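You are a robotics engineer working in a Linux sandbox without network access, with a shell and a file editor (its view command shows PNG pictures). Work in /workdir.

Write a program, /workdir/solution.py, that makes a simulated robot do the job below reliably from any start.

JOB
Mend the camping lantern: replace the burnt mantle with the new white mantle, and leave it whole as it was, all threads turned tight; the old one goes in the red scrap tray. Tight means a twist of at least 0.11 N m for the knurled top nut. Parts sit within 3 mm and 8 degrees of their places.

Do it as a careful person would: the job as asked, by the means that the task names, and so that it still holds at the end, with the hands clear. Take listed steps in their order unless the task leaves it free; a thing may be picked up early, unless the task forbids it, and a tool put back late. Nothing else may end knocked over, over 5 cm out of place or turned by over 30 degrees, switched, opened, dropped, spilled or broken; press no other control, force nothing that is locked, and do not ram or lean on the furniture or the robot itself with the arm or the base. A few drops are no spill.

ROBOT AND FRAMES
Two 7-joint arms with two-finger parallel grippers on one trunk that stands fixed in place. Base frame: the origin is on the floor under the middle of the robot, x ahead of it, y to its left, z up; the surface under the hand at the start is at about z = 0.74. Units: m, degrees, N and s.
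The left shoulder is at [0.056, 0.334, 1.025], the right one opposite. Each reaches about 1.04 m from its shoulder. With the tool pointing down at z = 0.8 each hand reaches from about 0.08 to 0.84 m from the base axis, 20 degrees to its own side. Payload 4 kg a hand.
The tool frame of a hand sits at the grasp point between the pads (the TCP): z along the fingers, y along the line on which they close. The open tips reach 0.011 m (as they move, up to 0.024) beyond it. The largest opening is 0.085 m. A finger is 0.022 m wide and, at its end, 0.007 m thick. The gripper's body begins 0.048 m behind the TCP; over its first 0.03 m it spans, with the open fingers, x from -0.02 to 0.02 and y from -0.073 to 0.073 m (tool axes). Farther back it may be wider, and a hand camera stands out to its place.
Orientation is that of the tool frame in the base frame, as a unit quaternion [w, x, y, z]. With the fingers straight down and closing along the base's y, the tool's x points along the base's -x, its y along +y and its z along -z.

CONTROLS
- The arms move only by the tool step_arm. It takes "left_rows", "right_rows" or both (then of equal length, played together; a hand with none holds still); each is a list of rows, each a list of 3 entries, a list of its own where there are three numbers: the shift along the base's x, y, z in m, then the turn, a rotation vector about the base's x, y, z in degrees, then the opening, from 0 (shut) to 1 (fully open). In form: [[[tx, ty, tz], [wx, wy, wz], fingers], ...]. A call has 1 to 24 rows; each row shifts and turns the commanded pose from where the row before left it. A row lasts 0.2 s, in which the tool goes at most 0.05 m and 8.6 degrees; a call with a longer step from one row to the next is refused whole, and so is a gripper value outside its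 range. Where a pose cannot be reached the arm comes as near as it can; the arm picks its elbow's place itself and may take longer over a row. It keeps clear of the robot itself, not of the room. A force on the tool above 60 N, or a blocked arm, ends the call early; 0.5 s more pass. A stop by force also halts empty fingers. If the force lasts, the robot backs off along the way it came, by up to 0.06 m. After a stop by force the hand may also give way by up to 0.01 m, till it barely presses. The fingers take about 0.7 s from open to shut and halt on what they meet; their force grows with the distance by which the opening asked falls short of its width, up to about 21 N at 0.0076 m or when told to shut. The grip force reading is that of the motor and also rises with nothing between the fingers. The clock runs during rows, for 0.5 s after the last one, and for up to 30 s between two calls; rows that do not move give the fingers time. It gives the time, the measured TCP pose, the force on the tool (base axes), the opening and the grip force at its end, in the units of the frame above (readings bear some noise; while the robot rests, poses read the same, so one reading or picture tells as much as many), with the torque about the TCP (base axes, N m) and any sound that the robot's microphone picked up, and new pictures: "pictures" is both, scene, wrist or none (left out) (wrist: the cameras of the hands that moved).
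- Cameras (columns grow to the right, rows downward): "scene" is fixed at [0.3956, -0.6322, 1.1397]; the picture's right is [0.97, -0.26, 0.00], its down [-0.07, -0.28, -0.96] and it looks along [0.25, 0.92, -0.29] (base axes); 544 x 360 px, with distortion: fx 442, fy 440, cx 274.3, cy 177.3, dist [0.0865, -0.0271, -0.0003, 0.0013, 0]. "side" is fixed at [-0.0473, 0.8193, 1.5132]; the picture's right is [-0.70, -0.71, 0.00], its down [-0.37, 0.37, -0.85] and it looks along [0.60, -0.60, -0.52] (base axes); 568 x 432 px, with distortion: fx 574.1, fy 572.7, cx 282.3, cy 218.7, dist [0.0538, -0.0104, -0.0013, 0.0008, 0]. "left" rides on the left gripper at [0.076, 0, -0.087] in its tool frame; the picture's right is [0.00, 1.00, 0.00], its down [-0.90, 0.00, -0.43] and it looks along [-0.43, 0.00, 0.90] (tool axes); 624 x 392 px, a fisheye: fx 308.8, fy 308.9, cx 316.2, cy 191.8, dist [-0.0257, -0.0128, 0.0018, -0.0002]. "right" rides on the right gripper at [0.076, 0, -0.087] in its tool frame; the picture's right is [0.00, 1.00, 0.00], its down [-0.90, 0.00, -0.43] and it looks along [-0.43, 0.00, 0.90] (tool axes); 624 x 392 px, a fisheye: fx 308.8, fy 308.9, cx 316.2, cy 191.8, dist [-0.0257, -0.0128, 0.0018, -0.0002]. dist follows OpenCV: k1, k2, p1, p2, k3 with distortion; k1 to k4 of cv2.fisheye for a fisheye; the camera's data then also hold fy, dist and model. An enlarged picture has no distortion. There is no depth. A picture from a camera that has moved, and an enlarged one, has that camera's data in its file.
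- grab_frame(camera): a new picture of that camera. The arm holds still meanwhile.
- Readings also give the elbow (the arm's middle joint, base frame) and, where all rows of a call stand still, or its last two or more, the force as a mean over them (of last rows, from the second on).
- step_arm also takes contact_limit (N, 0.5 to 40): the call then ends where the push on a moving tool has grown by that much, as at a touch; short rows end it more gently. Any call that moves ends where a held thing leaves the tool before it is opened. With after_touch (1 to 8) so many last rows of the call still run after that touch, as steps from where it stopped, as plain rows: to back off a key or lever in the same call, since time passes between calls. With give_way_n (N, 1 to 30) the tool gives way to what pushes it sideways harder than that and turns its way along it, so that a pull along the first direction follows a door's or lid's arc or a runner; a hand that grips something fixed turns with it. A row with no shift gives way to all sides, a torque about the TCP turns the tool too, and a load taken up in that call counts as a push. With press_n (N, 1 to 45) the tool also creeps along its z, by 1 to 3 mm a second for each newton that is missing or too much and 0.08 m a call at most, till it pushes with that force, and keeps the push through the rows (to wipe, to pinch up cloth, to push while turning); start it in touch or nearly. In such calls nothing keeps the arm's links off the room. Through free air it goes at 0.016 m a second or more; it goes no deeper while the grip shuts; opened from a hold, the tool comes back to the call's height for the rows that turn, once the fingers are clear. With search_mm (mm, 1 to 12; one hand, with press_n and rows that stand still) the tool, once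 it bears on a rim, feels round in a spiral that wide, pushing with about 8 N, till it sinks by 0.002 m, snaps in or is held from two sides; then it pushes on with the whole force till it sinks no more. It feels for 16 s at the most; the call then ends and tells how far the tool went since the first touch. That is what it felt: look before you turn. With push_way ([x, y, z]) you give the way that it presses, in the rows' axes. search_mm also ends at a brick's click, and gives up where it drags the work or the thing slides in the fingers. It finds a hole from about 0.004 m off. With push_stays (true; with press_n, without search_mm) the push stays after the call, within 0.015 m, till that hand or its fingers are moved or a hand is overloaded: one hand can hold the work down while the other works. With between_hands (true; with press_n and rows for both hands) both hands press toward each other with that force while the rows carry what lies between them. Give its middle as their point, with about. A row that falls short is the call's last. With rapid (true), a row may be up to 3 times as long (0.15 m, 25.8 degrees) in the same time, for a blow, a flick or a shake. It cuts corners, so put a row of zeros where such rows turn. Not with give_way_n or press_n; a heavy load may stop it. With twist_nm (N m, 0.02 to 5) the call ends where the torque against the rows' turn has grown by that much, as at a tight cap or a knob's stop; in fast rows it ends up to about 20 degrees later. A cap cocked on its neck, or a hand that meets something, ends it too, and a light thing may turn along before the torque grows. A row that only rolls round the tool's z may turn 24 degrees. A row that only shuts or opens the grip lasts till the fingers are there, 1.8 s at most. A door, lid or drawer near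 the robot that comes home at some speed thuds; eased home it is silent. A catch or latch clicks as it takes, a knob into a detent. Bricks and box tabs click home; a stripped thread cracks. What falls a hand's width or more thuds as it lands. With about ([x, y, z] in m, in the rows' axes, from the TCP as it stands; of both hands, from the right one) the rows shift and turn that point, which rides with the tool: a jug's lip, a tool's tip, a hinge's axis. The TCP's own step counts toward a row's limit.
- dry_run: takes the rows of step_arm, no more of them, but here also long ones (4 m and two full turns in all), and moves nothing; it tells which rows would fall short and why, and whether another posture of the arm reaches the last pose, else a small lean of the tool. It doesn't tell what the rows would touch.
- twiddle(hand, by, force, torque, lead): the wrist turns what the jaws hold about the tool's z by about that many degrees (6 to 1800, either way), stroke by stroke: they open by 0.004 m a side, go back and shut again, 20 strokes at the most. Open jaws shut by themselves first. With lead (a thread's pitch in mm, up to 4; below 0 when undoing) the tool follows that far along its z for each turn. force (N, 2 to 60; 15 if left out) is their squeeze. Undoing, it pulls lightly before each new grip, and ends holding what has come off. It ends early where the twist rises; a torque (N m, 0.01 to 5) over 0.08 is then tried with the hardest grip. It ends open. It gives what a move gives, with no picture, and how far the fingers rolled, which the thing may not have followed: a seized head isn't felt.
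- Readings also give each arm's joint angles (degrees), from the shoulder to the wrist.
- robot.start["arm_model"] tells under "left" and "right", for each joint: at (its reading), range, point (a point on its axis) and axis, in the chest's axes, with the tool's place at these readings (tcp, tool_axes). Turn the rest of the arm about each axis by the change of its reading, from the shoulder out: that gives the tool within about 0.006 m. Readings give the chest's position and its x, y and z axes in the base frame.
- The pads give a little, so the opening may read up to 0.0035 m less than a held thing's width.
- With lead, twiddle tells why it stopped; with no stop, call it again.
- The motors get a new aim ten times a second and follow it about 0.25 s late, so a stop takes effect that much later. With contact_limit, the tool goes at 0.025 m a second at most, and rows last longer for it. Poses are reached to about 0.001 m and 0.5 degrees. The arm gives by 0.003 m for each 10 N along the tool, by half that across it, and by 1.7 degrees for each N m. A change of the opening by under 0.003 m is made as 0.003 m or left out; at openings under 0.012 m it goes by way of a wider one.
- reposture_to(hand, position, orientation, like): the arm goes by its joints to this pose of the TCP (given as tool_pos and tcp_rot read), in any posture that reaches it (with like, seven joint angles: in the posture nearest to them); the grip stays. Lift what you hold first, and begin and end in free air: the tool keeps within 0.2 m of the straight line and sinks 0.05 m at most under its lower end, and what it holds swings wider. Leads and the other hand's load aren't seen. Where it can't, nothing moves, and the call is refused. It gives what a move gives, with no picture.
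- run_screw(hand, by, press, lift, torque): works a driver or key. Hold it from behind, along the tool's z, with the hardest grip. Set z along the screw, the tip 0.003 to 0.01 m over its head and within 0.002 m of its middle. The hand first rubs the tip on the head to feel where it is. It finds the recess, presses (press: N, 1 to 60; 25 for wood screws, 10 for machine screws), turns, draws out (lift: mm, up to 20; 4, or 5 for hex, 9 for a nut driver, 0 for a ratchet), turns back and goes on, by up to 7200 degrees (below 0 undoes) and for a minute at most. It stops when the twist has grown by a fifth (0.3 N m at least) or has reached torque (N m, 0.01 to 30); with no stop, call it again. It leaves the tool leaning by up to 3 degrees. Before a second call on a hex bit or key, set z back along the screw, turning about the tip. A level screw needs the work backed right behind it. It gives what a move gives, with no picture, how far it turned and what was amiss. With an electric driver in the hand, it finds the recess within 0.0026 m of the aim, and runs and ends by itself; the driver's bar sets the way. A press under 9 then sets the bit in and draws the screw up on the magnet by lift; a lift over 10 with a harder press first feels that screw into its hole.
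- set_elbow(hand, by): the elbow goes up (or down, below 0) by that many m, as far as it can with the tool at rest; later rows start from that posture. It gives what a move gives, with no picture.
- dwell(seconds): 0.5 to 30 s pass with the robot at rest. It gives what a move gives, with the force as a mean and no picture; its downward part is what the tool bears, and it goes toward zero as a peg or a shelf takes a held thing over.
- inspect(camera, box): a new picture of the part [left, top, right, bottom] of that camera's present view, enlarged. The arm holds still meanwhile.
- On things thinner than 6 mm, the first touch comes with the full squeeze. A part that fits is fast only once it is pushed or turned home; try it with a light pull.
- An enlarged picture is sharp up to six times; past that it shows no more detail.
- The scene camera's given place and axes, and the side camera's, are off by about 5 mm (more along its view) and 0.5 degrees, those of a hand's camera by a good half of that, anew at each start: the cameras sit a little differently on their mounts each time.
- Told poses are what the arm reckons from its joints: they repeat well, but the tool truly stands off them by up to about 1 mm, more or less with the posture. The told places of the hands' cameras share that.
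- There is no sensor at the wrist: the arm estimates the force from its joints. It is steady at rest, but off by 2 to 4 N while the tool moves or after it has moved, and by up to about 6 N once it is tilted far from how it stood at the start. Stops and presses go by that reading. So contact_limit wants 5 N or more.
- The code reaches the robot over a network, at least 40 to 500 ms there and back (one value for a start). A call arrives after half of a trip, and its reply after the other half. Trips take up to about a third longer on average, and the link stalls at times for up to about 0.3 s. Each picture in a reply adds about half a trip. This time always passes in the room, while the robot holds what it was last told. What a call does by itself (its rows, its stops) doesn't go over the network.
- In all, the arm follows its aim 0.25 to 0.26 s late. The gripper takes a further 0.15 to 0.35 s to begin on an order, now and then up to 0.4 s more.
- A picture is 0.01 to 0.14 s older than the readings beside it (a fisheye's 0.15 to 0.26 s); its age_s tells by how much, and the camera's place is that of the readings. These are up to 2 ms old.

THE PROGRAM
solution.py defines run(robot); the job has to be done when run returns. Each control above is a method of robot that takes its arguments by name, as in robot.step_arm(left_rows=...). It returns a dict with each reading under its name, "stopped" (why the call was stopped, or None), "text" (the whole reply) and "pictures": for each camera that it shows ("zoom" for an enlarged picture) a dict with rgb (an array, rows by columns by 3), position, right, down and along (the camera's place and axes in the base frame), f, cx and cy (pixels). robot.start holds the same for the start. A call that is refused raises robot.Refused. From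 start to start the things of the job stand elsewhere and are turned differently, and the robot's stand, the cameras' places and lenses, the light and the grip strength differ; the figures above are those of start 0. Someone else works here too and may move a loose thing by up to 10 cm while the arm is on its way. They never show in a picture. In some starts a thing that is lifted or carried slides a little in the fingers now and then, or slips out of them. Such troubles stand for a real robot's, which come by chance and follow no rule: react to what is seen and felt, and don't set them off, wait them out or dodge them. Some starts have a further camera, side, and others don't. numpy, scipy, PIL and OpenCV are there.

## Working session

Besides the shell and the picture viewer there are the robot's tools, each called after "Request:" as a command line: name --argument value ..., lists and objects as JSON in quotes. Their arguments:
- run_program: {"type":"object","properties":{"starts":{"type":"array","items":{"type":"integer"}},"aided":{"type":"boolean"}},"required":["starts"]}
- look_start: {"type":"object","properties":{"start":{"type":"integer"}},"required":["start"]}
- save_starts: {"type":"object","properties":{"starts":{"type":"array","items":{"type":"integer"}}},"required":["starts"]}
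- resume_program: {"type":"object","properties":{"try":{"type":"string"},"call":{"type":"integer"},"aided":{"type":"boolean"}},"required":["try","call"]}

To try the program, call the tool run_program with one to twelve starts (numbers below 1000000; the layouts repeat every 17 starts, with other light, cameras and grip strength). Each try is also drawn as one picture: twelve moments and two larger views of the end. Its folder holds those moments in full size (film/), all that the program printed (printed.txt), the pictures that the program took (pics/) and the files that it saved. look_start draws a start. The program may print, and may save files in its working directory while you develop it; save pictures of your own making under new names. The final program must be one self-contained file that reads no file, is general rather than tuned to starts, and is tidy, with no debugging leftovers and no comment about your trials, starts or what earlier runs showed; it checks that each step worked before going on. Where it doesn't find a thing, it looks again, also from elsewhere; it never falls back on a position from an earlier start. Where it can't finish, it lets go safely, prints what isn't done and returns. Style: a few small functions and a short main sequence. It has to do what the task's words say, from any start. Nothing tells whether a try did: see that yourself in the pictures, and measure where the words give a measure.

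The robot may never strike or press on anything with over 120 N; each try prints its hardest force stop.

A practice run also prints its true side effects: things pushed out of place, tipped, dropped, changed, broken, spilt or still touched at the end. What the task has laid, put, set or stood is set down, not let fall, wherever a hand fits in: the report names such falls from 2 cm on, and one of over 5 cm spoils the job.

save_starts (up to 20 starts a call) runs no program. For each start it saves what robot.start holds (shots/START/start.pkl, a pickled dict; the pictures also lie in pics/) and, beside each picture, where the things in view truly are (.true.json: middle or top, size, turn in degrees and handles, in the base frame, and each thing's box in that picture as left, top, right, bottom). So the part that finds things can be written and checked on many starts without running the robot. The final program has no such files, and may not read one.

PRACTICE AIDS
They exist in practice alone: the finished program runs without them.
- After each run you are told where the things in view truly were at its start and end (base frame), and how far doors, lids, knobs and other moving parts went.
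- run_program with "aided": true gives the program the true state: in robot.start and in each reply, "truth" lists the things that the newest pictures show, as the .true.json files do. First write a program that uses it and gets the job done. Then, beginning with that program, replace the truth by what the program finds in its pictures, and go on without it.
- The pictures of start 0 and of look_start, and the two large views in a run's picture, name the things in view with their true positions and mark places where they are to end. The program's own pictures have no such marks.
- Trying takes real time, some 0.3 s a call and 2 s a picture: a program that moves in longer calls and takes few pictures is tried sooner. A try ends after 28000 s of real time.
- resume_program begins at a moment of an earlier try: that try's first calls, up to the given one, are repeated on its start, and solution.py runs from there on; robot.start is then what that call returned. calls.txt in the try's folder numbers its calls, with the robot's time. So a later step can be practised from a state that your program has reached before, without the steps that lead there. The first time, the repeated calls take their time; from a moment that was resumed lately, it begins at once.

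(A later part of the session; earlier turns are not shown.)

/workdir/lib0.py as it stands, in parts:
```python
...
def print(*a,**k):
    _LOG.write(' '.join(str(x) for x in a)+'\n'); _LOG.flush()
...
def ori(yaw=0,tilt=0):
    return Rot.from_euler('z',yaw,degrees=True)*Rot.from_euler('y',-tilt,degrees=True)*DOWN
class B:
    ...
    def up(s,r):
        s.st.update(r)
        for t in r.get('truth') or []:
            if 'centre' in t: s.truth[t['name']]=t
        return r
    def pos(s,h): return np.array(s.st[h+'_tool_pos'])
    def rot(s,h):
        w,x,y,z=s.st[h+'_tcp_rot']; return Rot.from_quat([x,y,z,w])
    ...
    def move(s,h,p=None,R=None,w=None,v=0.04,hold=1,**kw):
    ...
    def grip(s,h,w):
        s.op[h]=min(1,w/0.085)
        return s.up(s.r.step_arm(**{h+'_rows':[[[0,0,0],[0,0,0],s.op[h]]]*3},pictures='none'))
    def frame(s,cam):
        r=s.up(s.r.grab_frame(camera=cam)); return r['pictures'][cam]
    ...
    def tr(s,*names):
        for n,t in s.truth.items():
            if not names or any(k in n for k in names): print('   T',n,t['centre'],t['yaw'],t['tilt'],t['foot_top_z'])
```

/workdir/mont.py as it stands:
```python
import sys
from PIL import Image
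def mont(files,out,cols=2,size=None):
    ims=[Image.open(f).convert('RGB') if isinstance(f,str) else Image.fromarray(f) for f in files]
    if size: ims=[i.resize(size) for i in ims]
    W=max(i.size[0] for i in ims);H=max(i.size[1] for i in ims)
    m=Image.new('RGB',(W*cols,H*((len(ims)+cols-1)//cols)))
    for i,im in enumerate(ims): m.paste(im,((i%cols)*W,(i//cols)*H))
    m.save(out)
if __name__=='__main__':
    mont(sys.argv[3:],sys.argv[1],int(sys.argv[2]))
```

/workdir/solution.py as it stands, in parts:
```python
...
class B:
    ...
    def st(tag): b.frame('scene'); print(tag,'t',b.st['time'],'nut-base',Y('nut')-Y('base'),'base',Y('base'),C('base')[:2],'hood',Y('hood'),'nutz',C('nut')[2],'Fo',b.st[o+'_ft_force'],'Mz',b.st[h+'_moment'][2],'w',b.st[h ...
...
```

Request:
run_program --starts '[0,9,12]' --aided true

```text
start 0: the program ran to its end; ended at 156 s after 33 calls; force stops 0; side effects: none; picture: runs/008_start0/film.png
truly, at the start (base frame, m): lantern base middle [0.604, 0.16, 0.818], turned -125.0 degrees; white mantle middle [0.527, -0.077, 0.758], turned 105.0 degrees; lantern globe middle [0.604, 0.16, 0.828], turned -125.0 degrees; heat shield middle [0.604, 0.16, 0.86], turned -125.0 degrees; lantern hood middle [0.604, 0.16, 0.876], turned -125.0 degrees; knurled top nut middle [0.604, 0.16, 0.897], turned -125.0 degrees; burnt mantle middle [0.604, 0.16, 0.824], turned -125.0 degrees; red scrap tray top [0.69, -0.07, 0.744], turned -90.0 degrees; red scrap tray middle [0.69, -0.07, 0.752], turned -90.0 degrees
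truly, at the end (base frame, m): lantern base middle [0.605, 0.16, 0.818], turned -125.0 degrees; white mantle middle [0.527, -0.077, 0.758], turned 105.0 degrees; lantern globe middle [0.605, 0.16, 0.828], turned -125.0 degrees; heat shield middle [0.605, 0.16, 0.86], turned -125.0 degrees; lantern hood middle [0.605, 0.16, 0.876], turned -125.0 degrees; knurled top nut middle [0.605, 0.16, 0.897], turned -129.0 degrees; burnt mantle middle [0.605, 0.16, 0.824], turned -125.0 degrees; red scrap tray top [0.69, -0.07, 0.744], turned -90.0 degrees; red scrap tray middle [0.69, -0.07, 0.752], turned -90.0 degrees; lantern leaflet middle [0.9, 0.19, 0.873], turned -77.0 degrees

start 9: the program crashed; ended at 6 s after 4 calls; force stops 0; side effects: none; picture: runs/008_start9/film.png
truly, at the start (base frame, m): lantern base middle [0.528, 0.104, 0.818], turned -77.0 degrees; white mantle middle [0.719, 0.187, 0.758], turned -91.0 degrees; lantern globe middle [0.528, 0.104, 0.828], turned -77.0 degrees; heat shield middle [0.528, 0.104, 0.86], turned -77.0 degrees; lantern hood middle [0.528, 0.104, 0.876], turned -77.0 degrees; knurled top nut middle [0.528, 0.104, 0.897], turned -77.0 degrees; burnt mantle middle [0.528, 0.104, 0.824], turned -77.0 degrees; red scrap tray top [0.675, -0.079, 0.744], turned -144.0 degrees; red scrap tray middle [0.675, -0.079, 0.752], turned -144.0 degrees
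truly, at the end (base frame, m): lantern base middle [0.528, 0.104, 0.818], turned -77.0 degrees; white mantle middle [0.719, 0.187, 0.758], turned -91.0 degrees; lantern globe middle [0.528, 0.104, 0.828], turned -77.0 degrees; heat shield middle [0.528, 0.104, 0.86], turned -77.0 degrees; lantern hood middle [0.528, 0.104, 0.876], turned -77.0 degrees; knurled top nut middle [0.528, 0.104, 0.897], turned -77.0 degrees; burnt mantle middle [0.528, 0.104, 0.824], turned -77.0 degrees; red scrap tray top [0.675, -0.079, 0.744], turned -144.0 degrees; red scrap tray middle [0.675, -0.079, 0.752], turned -144.0 degrees; lantern leaflet middle [0.891, 0.246, 0.873], turned -99.0 degrees
Traceback (most recent call last):
  File "solution.py", line 72, in run
    r=b.up(robot.reposture_to(hand=o,position=list(tcp+0.12*u+[0,0,0.12]),orientation=quat(R),like=[0,40,-40,90,0,30,-40])); info(r); b.show(o); J(o)
           ~~~~~~~~~~~~~~~~~~^^^^^^^^^^^^^^^^^^^^^^^^^^^^^^^^^^^^^^^^^^^^^^^^^^^^^^^^^^^^^^^^^^^^^^^^^^^^^^^^^^^^^^^^^^^^^
Refused: it found no way there; nothing moved

start 12: the program ran to its end; ended at 150 s after 33 calls; force stops 0; side effects: none; picture: runs/008_start12/film.png
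truly, at the start (base frame, m): lantern base middle [0.661, 0.112, 0.818], turned -61.0 degrees; white mantle middle [0.642, -0.013, 0.758], turned 109.0 degrees; lantern globe middle [0.661, 0.112, 0.828], turned -61.0 degrees; heat shield middle [0.661, 0.112, 0.86], turned -61.0 degrees; lantern hood middle [0.661, 0.112, 0.876], turned -61.0 degrees; knurled top nut middle [0.661, 0.112, 0.897], turned -61.0 degrees; burnt mantle middle [0.661, 0.112, 0.824], turned -61.0 degrees; red scrap tray top [0.707, -0.103, 0.744], turned -9.0 degrees
truly, at the end (base frame, m): lantern base middle [0.662, 0.112, 0.818], turned -61.0 degrees; white mantle middle [0.642, -0.013, 0.758], turned 109.0 degrees; lantern globe middle [0.662, 0.112, 0.828], turned -61.0 degrees; heat shield middle [0.662, 0.112, 0.86], turned -61.0 degrees; lantern hood middle [0.662, 0.112, 0.876], turned -61.0 degrees; knurled top nut middle [0.662, 0.112, 0.897], turned -65.0 degrees; burnt mantle middle [0.662, 0.112, 0.824], turned -61.0 degrees; red scrap tray top [0.707, -0.103, 0.744], turned -9.0 degrees; red scrap tray middle [0.707, -0.103, 0.752], turned -9.0 degrees; lantern leaflet middle [0.955, 0.209, 0.873], turned -97.0 degrees
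```

```bash
cd /workdir; cat runs/008_start0/log.txt | cut -c1-300; for s in 9 12; do grep -E "^(az|held|undo|tq)|rolled" runs/008_start$s/log.txt | cut -c1-250; done
```

```text
az -165
['time: 12.7']
 t 12.7 p [0.4291 0.1133 0.914 ] rv [  95.4   12.6 -137.2] F [1.3, 2.9, 3.8] M [-0.37, 0.47, -0.51] w 0.0 gf 15.5 stop None
   J [80.4, 44.5, 5.7, 120.4, -67.4, -59.5, 13.3] [0.1151, -0.0399, 1.3241]
['time: 14.4', "right joints allow a turn about the tool's z of: [280.0, -170.0]"]
['time: 16.3', "right joints allow a turn about the tool's z of: [280.0, -220.0]"]
[0.5448 0.1441 0.794 ]
 t 16.3 p [0.5445 0.1436 0.8013] rv [  96.2   12.3 -136.8] F [-0.4, 2.5, 3.1] M [-0.32, 0.32, -0.43] w 0.0 gf 15.4 stop None
   J [69.3, 63.7, 9.4, 103.7, -53.8, -55.6, 5.8] [0.1979, 0.021, 1.21]
['time: 18.7', "right joints allow a turn about the tool's z of: [280.0, -220.0]", "stopped in row 8 (right hand): the force on the tool changed by as much as was asked; the commanded pose now lies on the row's line, as far along as the tool got"]
 t 18.7 p [0.5443 0.1445 0.7929] rv [  95.7   12.7 -137.3] F [1.5, 3.5, 5.9] M [-0.43, 0.63, -0.41] w 0.0 gf 15.4 stop stopped in row 8 (right hand): the force on the tool changed by as much as was asked; the commanded pose now lies on the row's line, as far along as the tool got
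['time: 20.3', "right joints allow a turn about the tool's z of: [280.0, -220.0]"]
 t 20.3 p [0.5442 0.1443 0.7926] rv [  96.5   12.8 -136.6] F [-2.5, -1.4, 16.1] M [-0.46, 0.48, -0.24] w 0.0 gf 15.4 stop None
held t 20.3 nut-base 0.0 base -125.0 [0.604 0.16 ] hood -125.0 nutz 0.897 Fo [-2.5, -1.4, 16.1] Mz 0.09 w 0.0403
   J [1.2, 45.8, -32.9, 69.3, 24.3, 71.8, 46.4] [0.3592, 0.3301, 1.3209]
['time: 46.1', 'fingers rolled: -200.0', 'strokes: 3']
undo t 46.1 nut-base 174.0 base -125.0 [0.604 0.16 ] hood -125.0 nutz 0.897 Fo [-2.2, -0.6, 15.0] Mz 0.12 w 0.0331
   J [25.8, 41.9, 17.2, 70.4, -12.6, 69.7, -126.7] [0.3168, 0.2119, 1.3369]
['time: 63.3', 'fingers rolled: 167.0', 'strokes: 3', 'stopped: the twist at the wrist rose to the torque asked for']
tq 0.08 t 63.3 nut-base 6.0 base -125.0 [0.604 0.16 ] hood -125.0 nutz 0.897 Fo [-2.3, -0.4, 15.0] Mz 0.05 w 0.0319
['time: 76.2', 'fingers rolled: 11.0', 'strokes: 2', 'stopped: the twist at the wrist rose to the torque asked for']
tq 0.12 t 76.2 nut-base -1.0 base -125.0 [0.604 0.16 ] hood -125.0 nutz 0.897 Fo [-2.0, -0.4, 14.9] Mz 0.0 w 0.0331
['time: 88.4', 'fingers rolled: 2.0', 'strokes: 2', 'stopped: the twist at the wrist rose to the torque asked for']
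tq 0.16 t 88.4 nut-base -3.0 base -125.0 [0.605 0.16 ] hood -125.0 nutz 0.897 Fo [-1.7, -0.2, 14.7] Mz 0.01 w 0.0324
['time: 104.8', 'fingers rolled: 90.0', 'strokes: 3']
tq 0.20 t 104.8 nut-base -4.0 base -125.0 [0.605 0.16 ] hood -125.0 nutz 0.897 Fo [-1.7, -0.1, 14.7] Mz 0.02 w 0.0324
['time: 114.1', 'fingers rolled: 90.0', 'strokes: 2']
tq 0.30 t 114.1 nut-base -4.0 base -125.0 [0.605 0.16 ] hood -125.0 nutz 0.897 Fo [-1.5, -0.1, 14.8] Mz 0.1 w 0.0324
['time: 136.4', 'fingers rolled: 90.0', 'strokes: 2']
tq 0.50 t 136.4 nut-base -4.0 base -125.0 [0.605 0.16 ] hood -125.0 nutz 0.897 Fo [-1.4, 0.3, 14.7] Mz 0.03 w 0.0319
['time: 150.9', 'fingers rolled: 90.0', 'strokes: 2']
tq 1.00 t 150.9 nut-base -4.0 base -125.0 [0.605 0.16 ] hood -125.0 nutz 0.897 Fo [-1.3, 0.4, 14.6] Mz 0.05 w 0.0331
   J [-3.9, 49.2, -45.3, 68.5, 33.8, 75.3, 161.6] [0.374, 0.3579, 1.3032]
 t 150.9 p [0.5444 0.1447 0.7926] rv [  96.3   13.  -136.7] F [-1.3, 0.4, 14.6] M [-0.47, 0.51, -0.35] w 0.0 gf 15.5 stop None
az -126
az -108
held t 19.9 nut-base 0.0 base -61.0 [0.661 0.112] hood -61.0 nutz 0.897 Fo [-3.1, -5.4, 14.7] Mz 0.05 w 0.04
['time: 39.2', 'fingers rolled: -200.0', 'strokes: 2']
undo t 39.2 nut-base 201.0 base -61.0 [0.661 0.112] hood -61.0 nutz 0.897 Fo [-3.2, -5.4, 14.6] Mz 0.04 w 0.0319
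['time: 57.6', 'fingers rolled: 192.0', 'strokes: 3', 'stopped: the twist at the wrist rose to the torque asked for']
tq 0.08 t 57.6 nut-base 8.0 base -61.0 [0.661 0.112] hood -61.0 nutz 0.897 Fo [-3.1, -5.0, 14.7] Mz -0.04 w 0.0319
['time: 70.2', 'fingers rolled: 12.0', 'strokes: 2', 'stopped: the twist at the wrist rose to the torque asked for']
tq 0.12 t 70.2 nut-base 0.0 base -61.0 [0.661 0.112] hood -61.0 nutz 0.897 Fo [-3.0, -5.2, 14.9] Mz 0.04 w 0.0331
['time: 82.2', 'fingers rolled: 2.0', 'strokes: 2', 'stopped: the twist at the wrist rose to the torque asked for']
tq 0.16 t 82.2 nut-base -2.0 base -61.0 [0.661 0.112] hood -61.0 nutz 0.897 Fo [-3.1, -5.2, 14.6] Mz -0.05 w 0.0319
['time: 91.4', 'fingers rolled: 90.0', 'strokes: 2']
tq 0.20 t 91.4 nut-base -3.0 base -61.0 [0.661 0.112] hood -61.0 nutz 0.897 Fo [-3.0, -5.3, 14.6] Mz 0.0 w 0.0319
['time: 107.8', 'fingers rolled: 90.0', 'strokes: 2']
tq 0.30 t 107.8 nut-base -4.0 base -61.0 [0.661 0.112] hood -61.0 nutz 0.897 Fo [-3.0, -5.1, 14.8] Mz -0.09 w 0.0319
['time: 123.4', 'fingers rolled: 90.0', 'strokes: 2']
tq 0.50 t 123.4 nut-base -4.0 base -61.0 [0.661 0.112] hood -61.0 nutz 0.897 Fo [-2.7, -5.1, 14.7] Mz 0.12 w 0.0329
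['time: 144.9', 'fingers rolled: 90.0', 'strokes: 2']
tq 1.00 t 144.9 nut-base -4.0 base -61.0 [0.661 0.112] hood -61.0 nutz 0.897 Fo [-2.8, -5.0, 14.7] Mz 0.0 w 0.0331
```

```bash
cd /workdir; python3 mont.py v/a.png 2 runs/008_start0/hold.png runs/008_start12/hold.png; cat > e1.py <<'E'
def run(robot):
    b=B(robot); h='left'
    def T(n): return [t for k,t in b.truth.items() if n in k][0]
    def C(n): return np.array(T(n)['centre'])
    b.move('right',[0.33,-0.36,1.1])
    L=C('base')[:2]
    def rel(tag):
        d=b.rot(h).inv().apply(C('white')-b.pos(h))
        s='%s(%.0f,%.0f,%.0f|t%d y%d w%.1f)'%(tag,*(d*1000),T('white')['tilt'],T('white')['yaw'],b.st[h+'_grip_width']*1000)
        if b.st.get('stopped') and 'left the' in b.st['stopped']: s+=' LEFT@%s %s'%(b.pos(h),b.st['stopped'][:18])
        s+=''.join(' SOUND '+l for l in b.st['text'].split('\n') if 'thud' in l)
        return s
    spots=[np.array([0.42,0.36]),np.array([0.42,0.2])]
    b.move(h,b.pos(h)*[1,1,0]+[0,0,0.96])
    for i in range(14):
        M=C('white')[:2]
        d=M-[0.056,0.334]; yaw=np.degrees(np.arctan2(d[1],d[0]))*0.5 if i==0 else 0; lean=20 if np.linalg.norm(d)>0.66 else 0
        R=ori(yaw,lean); off=-R.apply([0,0,0.018])
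        if T('white')['tilt']>10 or C('white')[2]<0.7: print('LYING',T('white')); break
        b.move(h,np.array([*M,0.95])+off,R,w=0.045); b.frame(h); M=C('white')[:2]
        b.move(h,np.array([*M,0.84])+off,R);  M=C('white')[:2]
        b.move(h,np.array([*M,0.770])+off,R); b.grip(h,0); o=[rel('g')]
        b.move(h,b.pos(h)+[0,0,0.02],v=0.01); o.append(rel('a'))
        b.move(h,np.array([*M,0.94])+off); o.append(rel('b'))
        S=spots[i%2]
        b.move(h,np.array([*S,0.94])+off); o.append(rel('c'))
        b.up(robot.dwell(seconds=2)); o.append(rel('d'))
        if b.st[h+'_grip_width']>0.01:
            b.move(h,np.array([*S,0.78])+off); o.append(rel('e'))
            b.move(h,np.array([*S,0.765])+off,v=0.004,contact_limit=6)
        b.grip(h,0.045); b.move(h,b.pos(h)+[0,0,0.06])
        print(i,b.st['time'],' '.join(o))
E
cat lib0.py e1.py > solution.py
```

```text
(no output)
```

View /workdir/v/a.png

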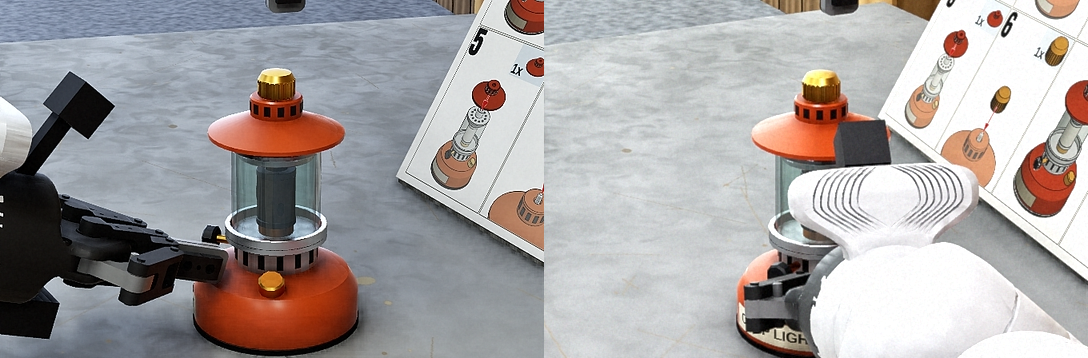

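Request:
run_program --starts '[0,1,5,6,7,9,11,13]' --aided true

```text
start 0: the program ran to its end; ended at 296 s after 184 calls; force stops 0; side effects: none; picture: runs/009_start0/film.png
truly, at the start (base frame, m): lantern base middle [0.604, 0.16, 0.818], turned -125.0 degrees; white mantle middle [0.527, -0.077, 0.758], turned 105.0 degrees; lantern globe middle [0.604, 0.16, 0.828], turned -125.0 degrees; heat shield middle [0.604, 0.16, 0.86], turned -125.0 degrees; lantern hood middle [0.604, 0.16, 0.876], turned -125.0 degrees; knurled top nut middle [0.604, 0.16, 0.897], turned -125.0 degrees; burnt mantle middle [0.604, 0.16, 0.824], turned -125.0 degrees; red scrap tray top [0.69, -0.07, 0.744], turned -90.0 degrees; red scrap tray middle [0.69, -0.07, 0.752], turned -90.0 degrees
truly, at the end (base frame, m): lantern base middle [0.604, 0.16, 0.818], turned -125.0 degrees; white mantle middle [0.419, 0.2, 0.758], turned 112.0 degrees; lantern globe middle [0.604, 0.16, 0.828], turned -125.0 degrees; heat shield middle [0.604, 0.16, 0.86], turned -125.0 degrees; lantern hood middle [0.604, 0.16, 0.876], turned -125.0 degrees; knurled top nut middle [0.604, 0.16, 0.897], turned -125.0 degrees; burnt mantle middle [0.604, 0.16, 0.824], turned -125.0 degrees; red scrap tray top [0.69, -0.07, 0.744], turned -90.0 degrees; red scrap tray middle [0.69, -0.07, 0.752], turned -90.0 degrees

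start 1: the program ran to its end; ended at 293 s after 184 calls; force stops 0; side effects: none; picture: runs/009_start1/film.png
truly, at the start (base frame, m): lantern base middle [0.673, 0.126, 0.818], turned -72.0 degrees; white mantle middle [0.46, 0.133, 0.758], turned 68.0 degrees; lantern globe middle [0.673, 0.126, 0.828], turned -72.0 degrees; heat shield middle [0.673, 0.126, 0.86], turned -72.0 degrees; lantern hood middle [0.673, 0.126, 0.876], turned -72.0 degrees; knurled top nut middle [0.673, 0.126, 0.897], turned -72.0 degrees; burnt mantle middle [0.673, 0.126, 0.824], turned -72.0 degrees; red scrap tray top [0.664, -0.098, 0.744], turned -80.0 degrees; red scrap tray middle [0.664, -0.098, 0.752], turned -80.0 degrees
truly, at the end (base frame, m): lantern base middle [0.673, 0.126, 0.818], turned -72.0 degrees; white mantle middle [0.421, 0.2, 0.758], turned 67.0 degrees; lantern globe middle [0.673, 0.126, 0.828], turned -72.0 degrees; heat shield middle [0.673, 0.126, 0.86], turned -72.0 degrees; lantern hood middle [0.673, 0.126, 0.876], turned -72.0 degrees; knurled top nut middle [0.673, 0.126, 0.897], turned -72.0 degrees; burnt mantle middle [0.673, 0.126, 0.824], turned -72.0 degrees; red scrap tray top [0.664, -0.098, 0.744], turned -80.0 degrees; red scrap tray middle [0.664, -0.098, 0.752], turned -80.0 degrees

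start 5: the program ran to its end; ended at 272 s after 184 calls; force stops 0; side effects: none; picture: runs/009_start5/film.png
truly, at the start (base frame, m): lantern base middle [0.567, 0.235, 0.818], turned -174.0 degrees; white mantle middle [0.694, 0.196, 0.758], turned -49.0 degrees; lantern globe middle [0.567, 0.235, 0.828], turned -174.0 degrees; heat shield middle [0.567, 0.235, 0.86], turned -174.0 degrees; lantern hood middle [0.567, 0.235, 0.876], turned -174.0 degrees; knurled top nut middle [0.567, 0.235, 0.897], turned -174.0 degrees; burnt mantle middle [0.567, 0.235, 0.824], turned -174.0 degrees; red scrap tray top [0.65, -0.02, 0.744], turned -8.0 degrees; red scrap tray middle [0.65, -0.02, 0.752], turned -8.0 degrees
truly, at the end (base frame, m): lantern base middle [0.567, 0.235, 0.818], turned -174.0 degrees; white mantle middle [0.42, 0.2, 0.758], turned -51.0 degrees; lantern globe middle [0.567, 0.235, 0.828], turned -174.0 degrees; heat shield middle [0.567, 0.235, 0.86], turned -174.0 degrees; lantern hood middle [0.567, 0.235, 0.876], turned -174.0 degrees; knurled top nut middle [0.567, 0.235, 0.897], turned -174.0 degrees; burnt mantle middle [0.567, 0.235, 0.824], turned -174.0 degrees; red scrap tray top [0.65, -0.02, 0.744], turned -8.0 degrees; red scrap tray middle [0.65, -0.02, 0.752], turned -8.0 degrees

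start 6: the program ran to its end; ended at 291 s after 184 calls; force stops 0; side effects: none; picture: runs/009_start6/film.png
truly, at the start (base frame, m): lantern base middle [0.565, 0.18, 0.818], turned -163.0 degrees; white mantle middle [0.602, 0.077, 0.758], turned 37.0 degrees; lantern globe middle [0.565, 0.18, 0.828], turned -163.0 degrees; heat shield middle [0.565, 0.18, 0.86], turned -163.0 degrees; lantern hood middle [0.565, 0.18, 0.876], turned -163.0 degrees; knurled top nut middle [0.565, 0.18, 0.897], turned -163.0 degrees; burnt mantle middle [0.565, 0.18, 0.824], turned -163.0 degrees; red scrap tray top [0.646, -0.035, 0.744], turned -30.0 degrees
truly, at the end (base frame, m): lantern base middle [0.565, 0.18, 0.818], turned -163.0 degrees; white mantle middle [0.421, 0.2, 0.758], turned 23.0 degrees; lantern globe middle [0.565, 0.18, 0.828], turned -163.0 degrees; heat shield middle [0.565, 0.18, 0.86], turned -163.0 degrees; lantern hood middle [0.565, 0.18, 0.876], turned -163.0 degrees; knurled top nut middle [0.565, 0.18, 0.897], turned -163.0 degrees; burnt mantle middle [0.565, 0.18, 0.824], turned -163.0 degrees; red scrap tray top [0.646, -0.035, 0.744], turned -30.0 degrees; red scrap tray middle [0.646, -0.035, 0.752], turned -30.0 degrees; lantern leaflet middle [0.865, 0.296, 0.873], turned -89.0 degrees

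start 7: the program ran to its end; ended at 317 s after 184 calls; force stops 0; side effects: none; picture: runs/009_start7/film.png
truly, at the start (base frame, m): lantern base middle [0.703, 0.148, 0.818], turned -49.0 degrees; white mantle middle [0.452, 0.009, 0.758], turned -120.0 degrees; lantern globe middle [0.703, 0.148, 0.828], turned -49.0 degrees; heat shield middle [0.703, 0.148, 0.86], turned -49.0 degrees; lantern hood middle [0.703, 0.148, 0.876], turned -49.0 degrees; knurled top nut middle [0.703, 0.148, 0.897], turned -49.0 degrees; burnt mantle middle [0.703, 0.148, 0.824], turned -49.0 degrees; red scrap tray top [0.69, -0.12, 0.744], turned -90.0 degrees; red scrap tray middle [0.69, -0.12, 0.752], turned -90.0 degrees
truly, at the end (base frame, m): lantern base middle [0.703, 0.148, 0.818], turned -49.0 degrees; white mantle middle [0.42, 0.2, 0.758], turned -113.0 degrees; lantern globe middle [0.703, 0.148, 0.828], turned -49.0 degrees; heat shield middle [0.703, 0.148, 0.86], turned -49.0 degrees; lantern hood middle [0.703, 0.148, 0.876], turned -49.0 degrees; knurled top nut middle [0.703, 0.148, 0.897], turned -49.0 degrees; burnt mantle middle [0.703, 0.148, 0.824], turned -49.0 degrees; red scrap tray top [0.69, -0.12, 0.744], turned -90.0 degrees; red scrap tray middle [0.69, -0.12, 0.752], turned -90.0 degrees

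start 9: the program ran to its end; ended at 352 s after 184 calls; force stops 0; side effects: none; picture: runs/009_start9/film.png
truly, at the start (base frame, m): lantern base middle [0.528, 0.104, 0.818], turned -77.0 degrees; white mantle middle [0.719, 0.187, 0.758], turned -91.0 degrees; lantern globe middle [0.528, 0.104, 0.828], turned -77.0 degrees; heat shield middle [0.528, 0.104, 0.86], turned -77.0 degrees; lantern hood middle [0.528, 0.104, 0.876], turned -77.0 degrees; knurled top nut middle [0.528, 0.104, 0.897], turned -77.0 degrees; burnt mantle middle [0.528, 0.104, 0.824], turned -77.0 degrees; red scrap tray top [0.675, -0.079, 0.744], turned -144.0 degrees; red scrap tray middle [0.675, -0.079, 0.752], turned -144.0 degrees
truly, at the end (base frame, m): lantern base middle [0.528, 0.104, 0.818], turned -77.0 degrees; white mantle middle [0.42, 0.2, 0.758], turned -90.0 degrees; lantern globe middle [0.528, 0.104, 0.828], turned -77.0 degrees; heat shield middle [0.528, 0.104, 0.86], turned -77.0 degrees; lantern hood middle [0.528, 0.104, 0.876], turned -77.0 degrees; knurled top nut middle [0.528, 0.104, 0.897], turned -77.0 degrees; burnt mantle middle [0.528, 0.104, 0.824], turned -77.0 degrees; red scrap tray top [0.675, -0.079, 0.744], turned -144.0 degrees; red scrap tray middle [0.675, -0.079, 0.752], turned -144.0 degrees

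start 11: the program ran to its end; ended at 276 s after 184 calls; force stops 0; side effects: none; picture: runs/009_start11/film.png
truly, at the start (base frame, m): lantern base middle [0.649, 0.128, 0.818], turned -55.0 degrees; white mantle middle [0.448, -0.008, 0.758], turned -131.0 degrees; lantern globe middle [0.649, 0.128, 0.828], turned -55.0 degrees; heat shield middle [0.649, 0.128, 0.86], turned -55.0 degrees; lantern hood middle [0.649, 0.128, 0.876], turned -55.0 degrees; knurled top nut middle [0.649, 0.128, 0.897], turned -55.0 degrees; burnt mantle middle [0.649, 0.128, 0.824], turned -55.0 degrees; red scrap tray top [0.69, -0.12, 0.744], turned -90.0 degrees; red scrap tray middle [0.69, -0.12, 0.752], turned -90.0 degrees
truly, at the end (base frame, m): lantern base middle [0.649, 0.128, 0.818], turned -55.0 degrees; white mantle middle [0.421, 0.2, 0.758], turned -131.0 degrees; lantern globe middle [0.649, 0.128, 0.828], turned -55.0 degrees; heat shield middle [0.649, 0.128, 0.86], turned -55.0 degrees; lantern hood middle [0.649, 0.128, 0.876], turned -55.0 degrees; knurled top nut middle [0.649, 0.128, 0.897], turned -55.0 degrees; burnt mantle middle [0.649, 0.128, 0.824], turned -55.0 degrees; red scrap tray top [0.69, -0.12, 0.744], turned -90.0 degrees; red scrap tray middle [0.69, -0.12, 0.752], turned -90.0 degrees

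start 13: the program ran to its end; ended at 296 s after 182 calls; force stops 0; side effects: none; picture: runs/009_start13/film.png
truly, at the start (base frame, m): lantern base middle [0.736, 0.213, 0.818], turned -88.0 degrees; white mantle middle [0.656, 0.317, 0.758], turned -113.0 degrees; lantern globe middle [0.736, 0.213, 0.828], turned -88.0 degrees; heat shield middle [0.736, 0.213, 0.86], turned -88.0 degrees; lantern hood middle [0.736, 0.213, 0.876], turned -88.0 degrees; knurled top nut middle [0.736, 0.213, 0.897], turned -88.0 degrees; burnt mantle middle [0.736, 0.213, 0.824], turned -88.0 degrees; red scrap tray top [0.69, -0.07, 0.744], turned -90.0 degrees; red scrap tray middle [0.69, -0.07, 0.752], turned -90.0 degrees
truly, at the end (base frame, m): lantern base middle [0.736, 0.213, 0.818], turned -88.0 degrees; white mantle middle [0.42, 0.2, 0.758], turned -112.0 degrees; lantern globe middle [0.736, 0.213, 0.828], turned -88.0 degrees; heat shield middle [0.736, 0.213, 0.86], turned -88.0 degrees; lantern hood middle [0.736, 0.213, 0.876], turned -88.0 degrees; knurled top nut middle [0.736, 0.213, 0.897], turned -88.0 degrees; burnt mantle middle [0.736, 0.213, 0.824], turned -88.0 degrees; red scrap tray top [0.69, -0.07, 0.744], turned -90.0 degrees; red scrap tray middle [0.69, -0.07, 0.752], turned -90.0 degrees
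```

```bash
cd /workdir; python3 - <<'E'
import re
for s in [0,1,5,6,7,9,11,13]:
    print('==',s)
    for l in open(f'runs/009_start{s}/log.txt'):
        v=[list(map(int,m)) for m in re.findall(r'\((-?\d+),(-?\d+),(-?\d+)\|t(\d+)',l)]
        if not v or 'LEFT' in l or 'SOUND' in l or max(max(abs(a-b) for a,b in zip(x,v[0])) for x in v)>2: print(l.strip()[:420])
E
```

```text
== 0
4 110.4 g(1,-1,31|t0 y112 w22.8) a(1,-0,30|t0 y112 w22.8) b(1,-1,29|t0 y112 w22.8) c(-0,-0,29|t0 y112 w22.8) d(-0,-0,29|t0 y112 w22.8) e(0,-1,28|t0 y112 w22.8)
== 1
7 169.9 g(-0,-0,30|t0 y68 w22.7) a(1,0,30|t0 y68 w22.7) b(0,0,27|t0 y68 w22.7) c(1,0,27|t0 y68 w22.7) d(1,0,27|t0 y68 w22.7) e(1,0,26|t0 y68 w22.7)
== 5
== 6
== 7
== 9
== 11
== 13
12 275.5 g(4,68,31|t0 y-110 w0.0) a(4,68,51|t0 y-110 w0.0) b(4,68,200|t0 y-110 w0.0) c(5,-93,200|t0 y-110 w0.0) d(6,-93,200|t0 y-110 w0.0)
```

```bash
cd /workdir; cat > vis.py <<'E'
import numpy as np, cv2
from scipy.optimize import least_squares
from scipy.spatial.transform import Rotation as Rot
UP=np.array([0,0,1.0]); MM=1e-3
def unit(v): return v/np.linalg.norm(v,axis=-1,keepdims=True)
class View:
    def __init__(s,pic,mount=np.zeros(6),tool=None):
        s.pic=pic; s.rgb=pic['rgb']; s.tool=tool
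        told=np.array([pic['right'],pic['down'],pic['along']])
        s.eye=pic['position']+mount[:3]@told
        s.axes=Rot.from_rotvec(mount[3:]).as_matrix().T@told
        s.f=pic['f']; s.c=np.array([pic['cx'],pic['cy']])
        s._img=None
    @property
    def img(s):
        if s._img is None: s._img=cv2.GaussianBlur(s.rgb.astype(np.float32),(0,0),1.0)
        return s._img
    def project(s,P):
        q=(P-s.eye)@s.axes.T
        return s.f*q[...,:2]/np.maximum(q[...,2:],1e-3)+s.c
    def sees(s,P):
        uv=s.project(P); h,w=s.rgb.shape[:2]
        ok=(uv>2).all(-1)&(uv[...,0]<w-3)&(uv[...,1]<h-3)
        if s.tool is not None:
            pos,R,gap=s.tool
            q=(P-pos)@R; e=(s.eye-pos)@R
            for x in (0.012,0,-0.012):
                t=np.clip((x-e[0])/np.minimum(q[...,0]-e[0],-1e-6),0,1)[...,None]
                c=e+t*(q-e)
                ok&=~((abs(c[...,0])<0.0125)&(abs(c[...,1])>gap/2-0.0005)&(abs(c[...,1])<gap/2+0.03)&(c[...,2]<tip(gap)+0.001))
        return ok
def tip(gap): return np.interp(gap,[0,0.03,0.056,0.07,0.085],[0.024,0.0232,0.0197,0.016,0.011])
def outline(shape,foot,axis,eye,n=40):
    foot=foot[...,None,:]
    to_eye=eye-foot; high=(to_eye@axis)[...,None]
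    radial=to_eye-high*axis; d=np.linalg.norm(radial,axis=-1,keepdims=True)+1e-9
    e1=radial/d; e2=np.cross(axis,e1)
    t=((np.arange(n)+0.5)*2/n-1)[:,None]
    P=[];T=[]
    for r,z,face in shape['rims']:
        half=np.where(face*(high-z*MM)>0,np.pi,np.arccos(np.minimum(r*MM/d,0.999)))
        a=t*half
        P.append(foot+z*MM*axis+r*MM*(np.cos(a)*e1+np.sin(a)*e2)); T.append(np.cos(a)*e2-np.sin(a)*e1)
    for r,z0,z1 in shape.get('walls',()):
        a=np.sign(t)*np.arccos(np.minimum(r*MM/d,0.999))
        P.append(foot+(z0+abs(t)*(z1-z0))*MM*axis+r*MM*(np.cos(a)*e1+np.sin(a)*e2)); T.append(np.broadcast_to(axis,P[-1].shape))
    return np.concatenate(P,-2),np.concatenate(T,-2)
def sample(img,uv):
    m=uv.reshape(-1,uv.shape[-2],2).astype(np.float32)
    return cv2.remap(img,m,None,cv2.INTER_LINEAR,borderMode=cv2.BORDER_REPLICATE).reshape(*uv.shape[:-1],-1)
def edges(view,P,T,reach):
    uv=view.project(P); t=unit(view.project(P+1e-4*T)-uv); nrm=t[:,::-1]*[1,-1]
    px=view.f/np.linalg.norm(P.mean(0)-view.eye); k=max(3,int(reach*px))
    s=np.arange(-k-2,k+3)
    prof=sum(sample(view.img,uv[:,None]+s[:,None]*nrm[:,None]+o*t[:,None]) for o in (-2,0,2))/3
    g=np.linalg.norm(prof[:,2:]-prof[:,:-2],axis=-1)
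    peak=(g[:,1:-1]>=g[:,2:])&(g[:,1:-1]>=g[:,:-2])
    val=peak*np.sqrt(g[:,1:-1])*np.exp(-0.5*(s[2:-2]/k)**2)
    i=val.argmax(1); j=np.arange(len(i)); a,b,c=g[j,i],g[j,i+1],g[j,i+2]
    off=s[i+2]+np.clip(0.5*(a-c)/np.minimum(a-2*b+c,-1e-6),-0.5,0.5)
    w=view.sees(P)*peak[j,i]*b/(b+3)
    return uv+off[:,None]*nrm,nrm,w/px
def draw(view,shape,foot,axis=UP,im=None):
    P,T=outline(shape,foot,axis,view.eye); im=view.rgb.copy() if im is None else im
    for (u,v),ok in zip(view.project(P),view.sees(P)): cv2.circle(im,(int(u*16),int(v*16)),20,(0,255,0) if ok else (0,0,255),-1,cv2.LINE_AA,4)
    return im
E
cat > dims.py <<'E'
import pickle,sys
from vis import *
from mont import mont
np.set_printoptions(precision=2,suppress=True,linewidth=160)
S=dict(
 hood=dict(rims=[(42.1,1,1),(15,25,1)]),
 base=dict(rims=[(52,0,-1),(32,66,1),(29,66,1),(46,34,-1)]),
 nut=dict(rims=[(8,16,1),(10.5,11.5,1),(10.7,0,-1)]),
 shield=dict(rims=[(28.5,8,1),(9,21,1),(4,21,1)]),
 globe=dict(rims=[(28,56,1),(25.3,56,1),(28,0,-1),(25.3,0,1)],walls=[(28,0,56)]),
 mantle=dict(rims=[(12.5,36,1),(6.8,36,1),(12.5,0,-1)],walls=[(12,3,32)]))
def tool(r):
    w,x,y,z=r['quat']; return r['pos'],Rot.from_quat([x,y,z,w]).as_matrix(),r['w']
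def C(r,n):
    t=[t for k,t in r['truth'].items() if n in k][0]; return np.array([*t['centre'][:2],t['foot_top_z'][0]])
def calib(recs):
    foot0=C(recs[0],'hood'); foot0[2]=0.864; x=np.zeros(8); sh=dict(rims=[(42.1,1,1)])
    sig=np.array([3e-3]*3+[0.006]*3+[1,1])
    for reach in (6e-3,3e-3,1.5e-3,0.7e-3):
        obs=[]
        for r in recs:
            v=View(r['pic'],x[:6],tool(r)); obs.append(edges(v,*outline(sh,foot0+[*x[6:],0],UP,v.eye,80),reach))
        def res(x):
            out=[x/sig]
            for r,(uv,n,w) in zip(recs,obs):
                v=View(r['pic'],x[:6]); P,_=outline(sh,foot0+[*x[6:],0],UP,v.eye,80)
                out.append(((v.project(P)-uv)*n).sum(1)*w/(reach/4))
            return np.concatenate(out)
        f=least_squares(res,x,loss='cauchy',x_scale=1e-3); x=f.x
    return x,foot0+[*x[6:],0],np.median(abs(f.fun[8:]))*reach/4
if __name__=='__main__':
  ims=[]
  for s in (0,1,5,6,9,12):
    rec=pickle.load(open(f'runs/005_start{s}/rec.pkl','rb'))
    cal=[r for r in rec if r['tag']=='cal']
    x,foot,e=calib(cal); print(s,x[:3]*1e3,np.degrees(x[3:6]),x[6:]*1e3,'res mm %.3f'%(e*1e3), cal[0]['pic']['f'])
    pickle.dump(x[:6],open(f'runs/005_start{s}/mount.pkl','wb'))
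    if s==1:
        for r in rec:
            n={'hood_table':'hood','nut_table':'nut','shield_table':'shield','globe_table':'globe','white_table':'white','bare':'base'}.get(r['tag'])
            if n and r['cam']!='scene': ims.append(draw(View(r['pic'],x[:6],tool(r)),S['mantle' if n=='white' else n],C(r,n)))
  mont(ims,'v/a.png',3)
E
python3 dims.py
```

```text
0 [ 1.08 -0.37 -1.29] [ 0.87 -0.02  0.26] [ 1.33 -0.27] res mm 0.074 969.2
1 [-1.71  0.79  1.03] [ 0.68 -0.22 -0.05] [ 0.15 -0.02] res mm 0.072 966.6
5 [ 2.07  3.45 -3.44] [ 0.39  0.04 -0.09] [-0.79 -0.26] res mm 0.074 976.7
6 [-0.23  2.9   5.55] [ 0.67 -0.3   0.03] [0.72 0.02] res mm 0.070 962.6
9 [-6.94  3.57  1.26] [ 0.83  1.43 -3.1 ] [-1.44  0.25] res mm 0.080 969.2
12 [ 1.89  2.54 -3.4 ] [ 0.74  0.2  -0.02] [ 0.43 -1.03] res mm 0.065 968.6
```

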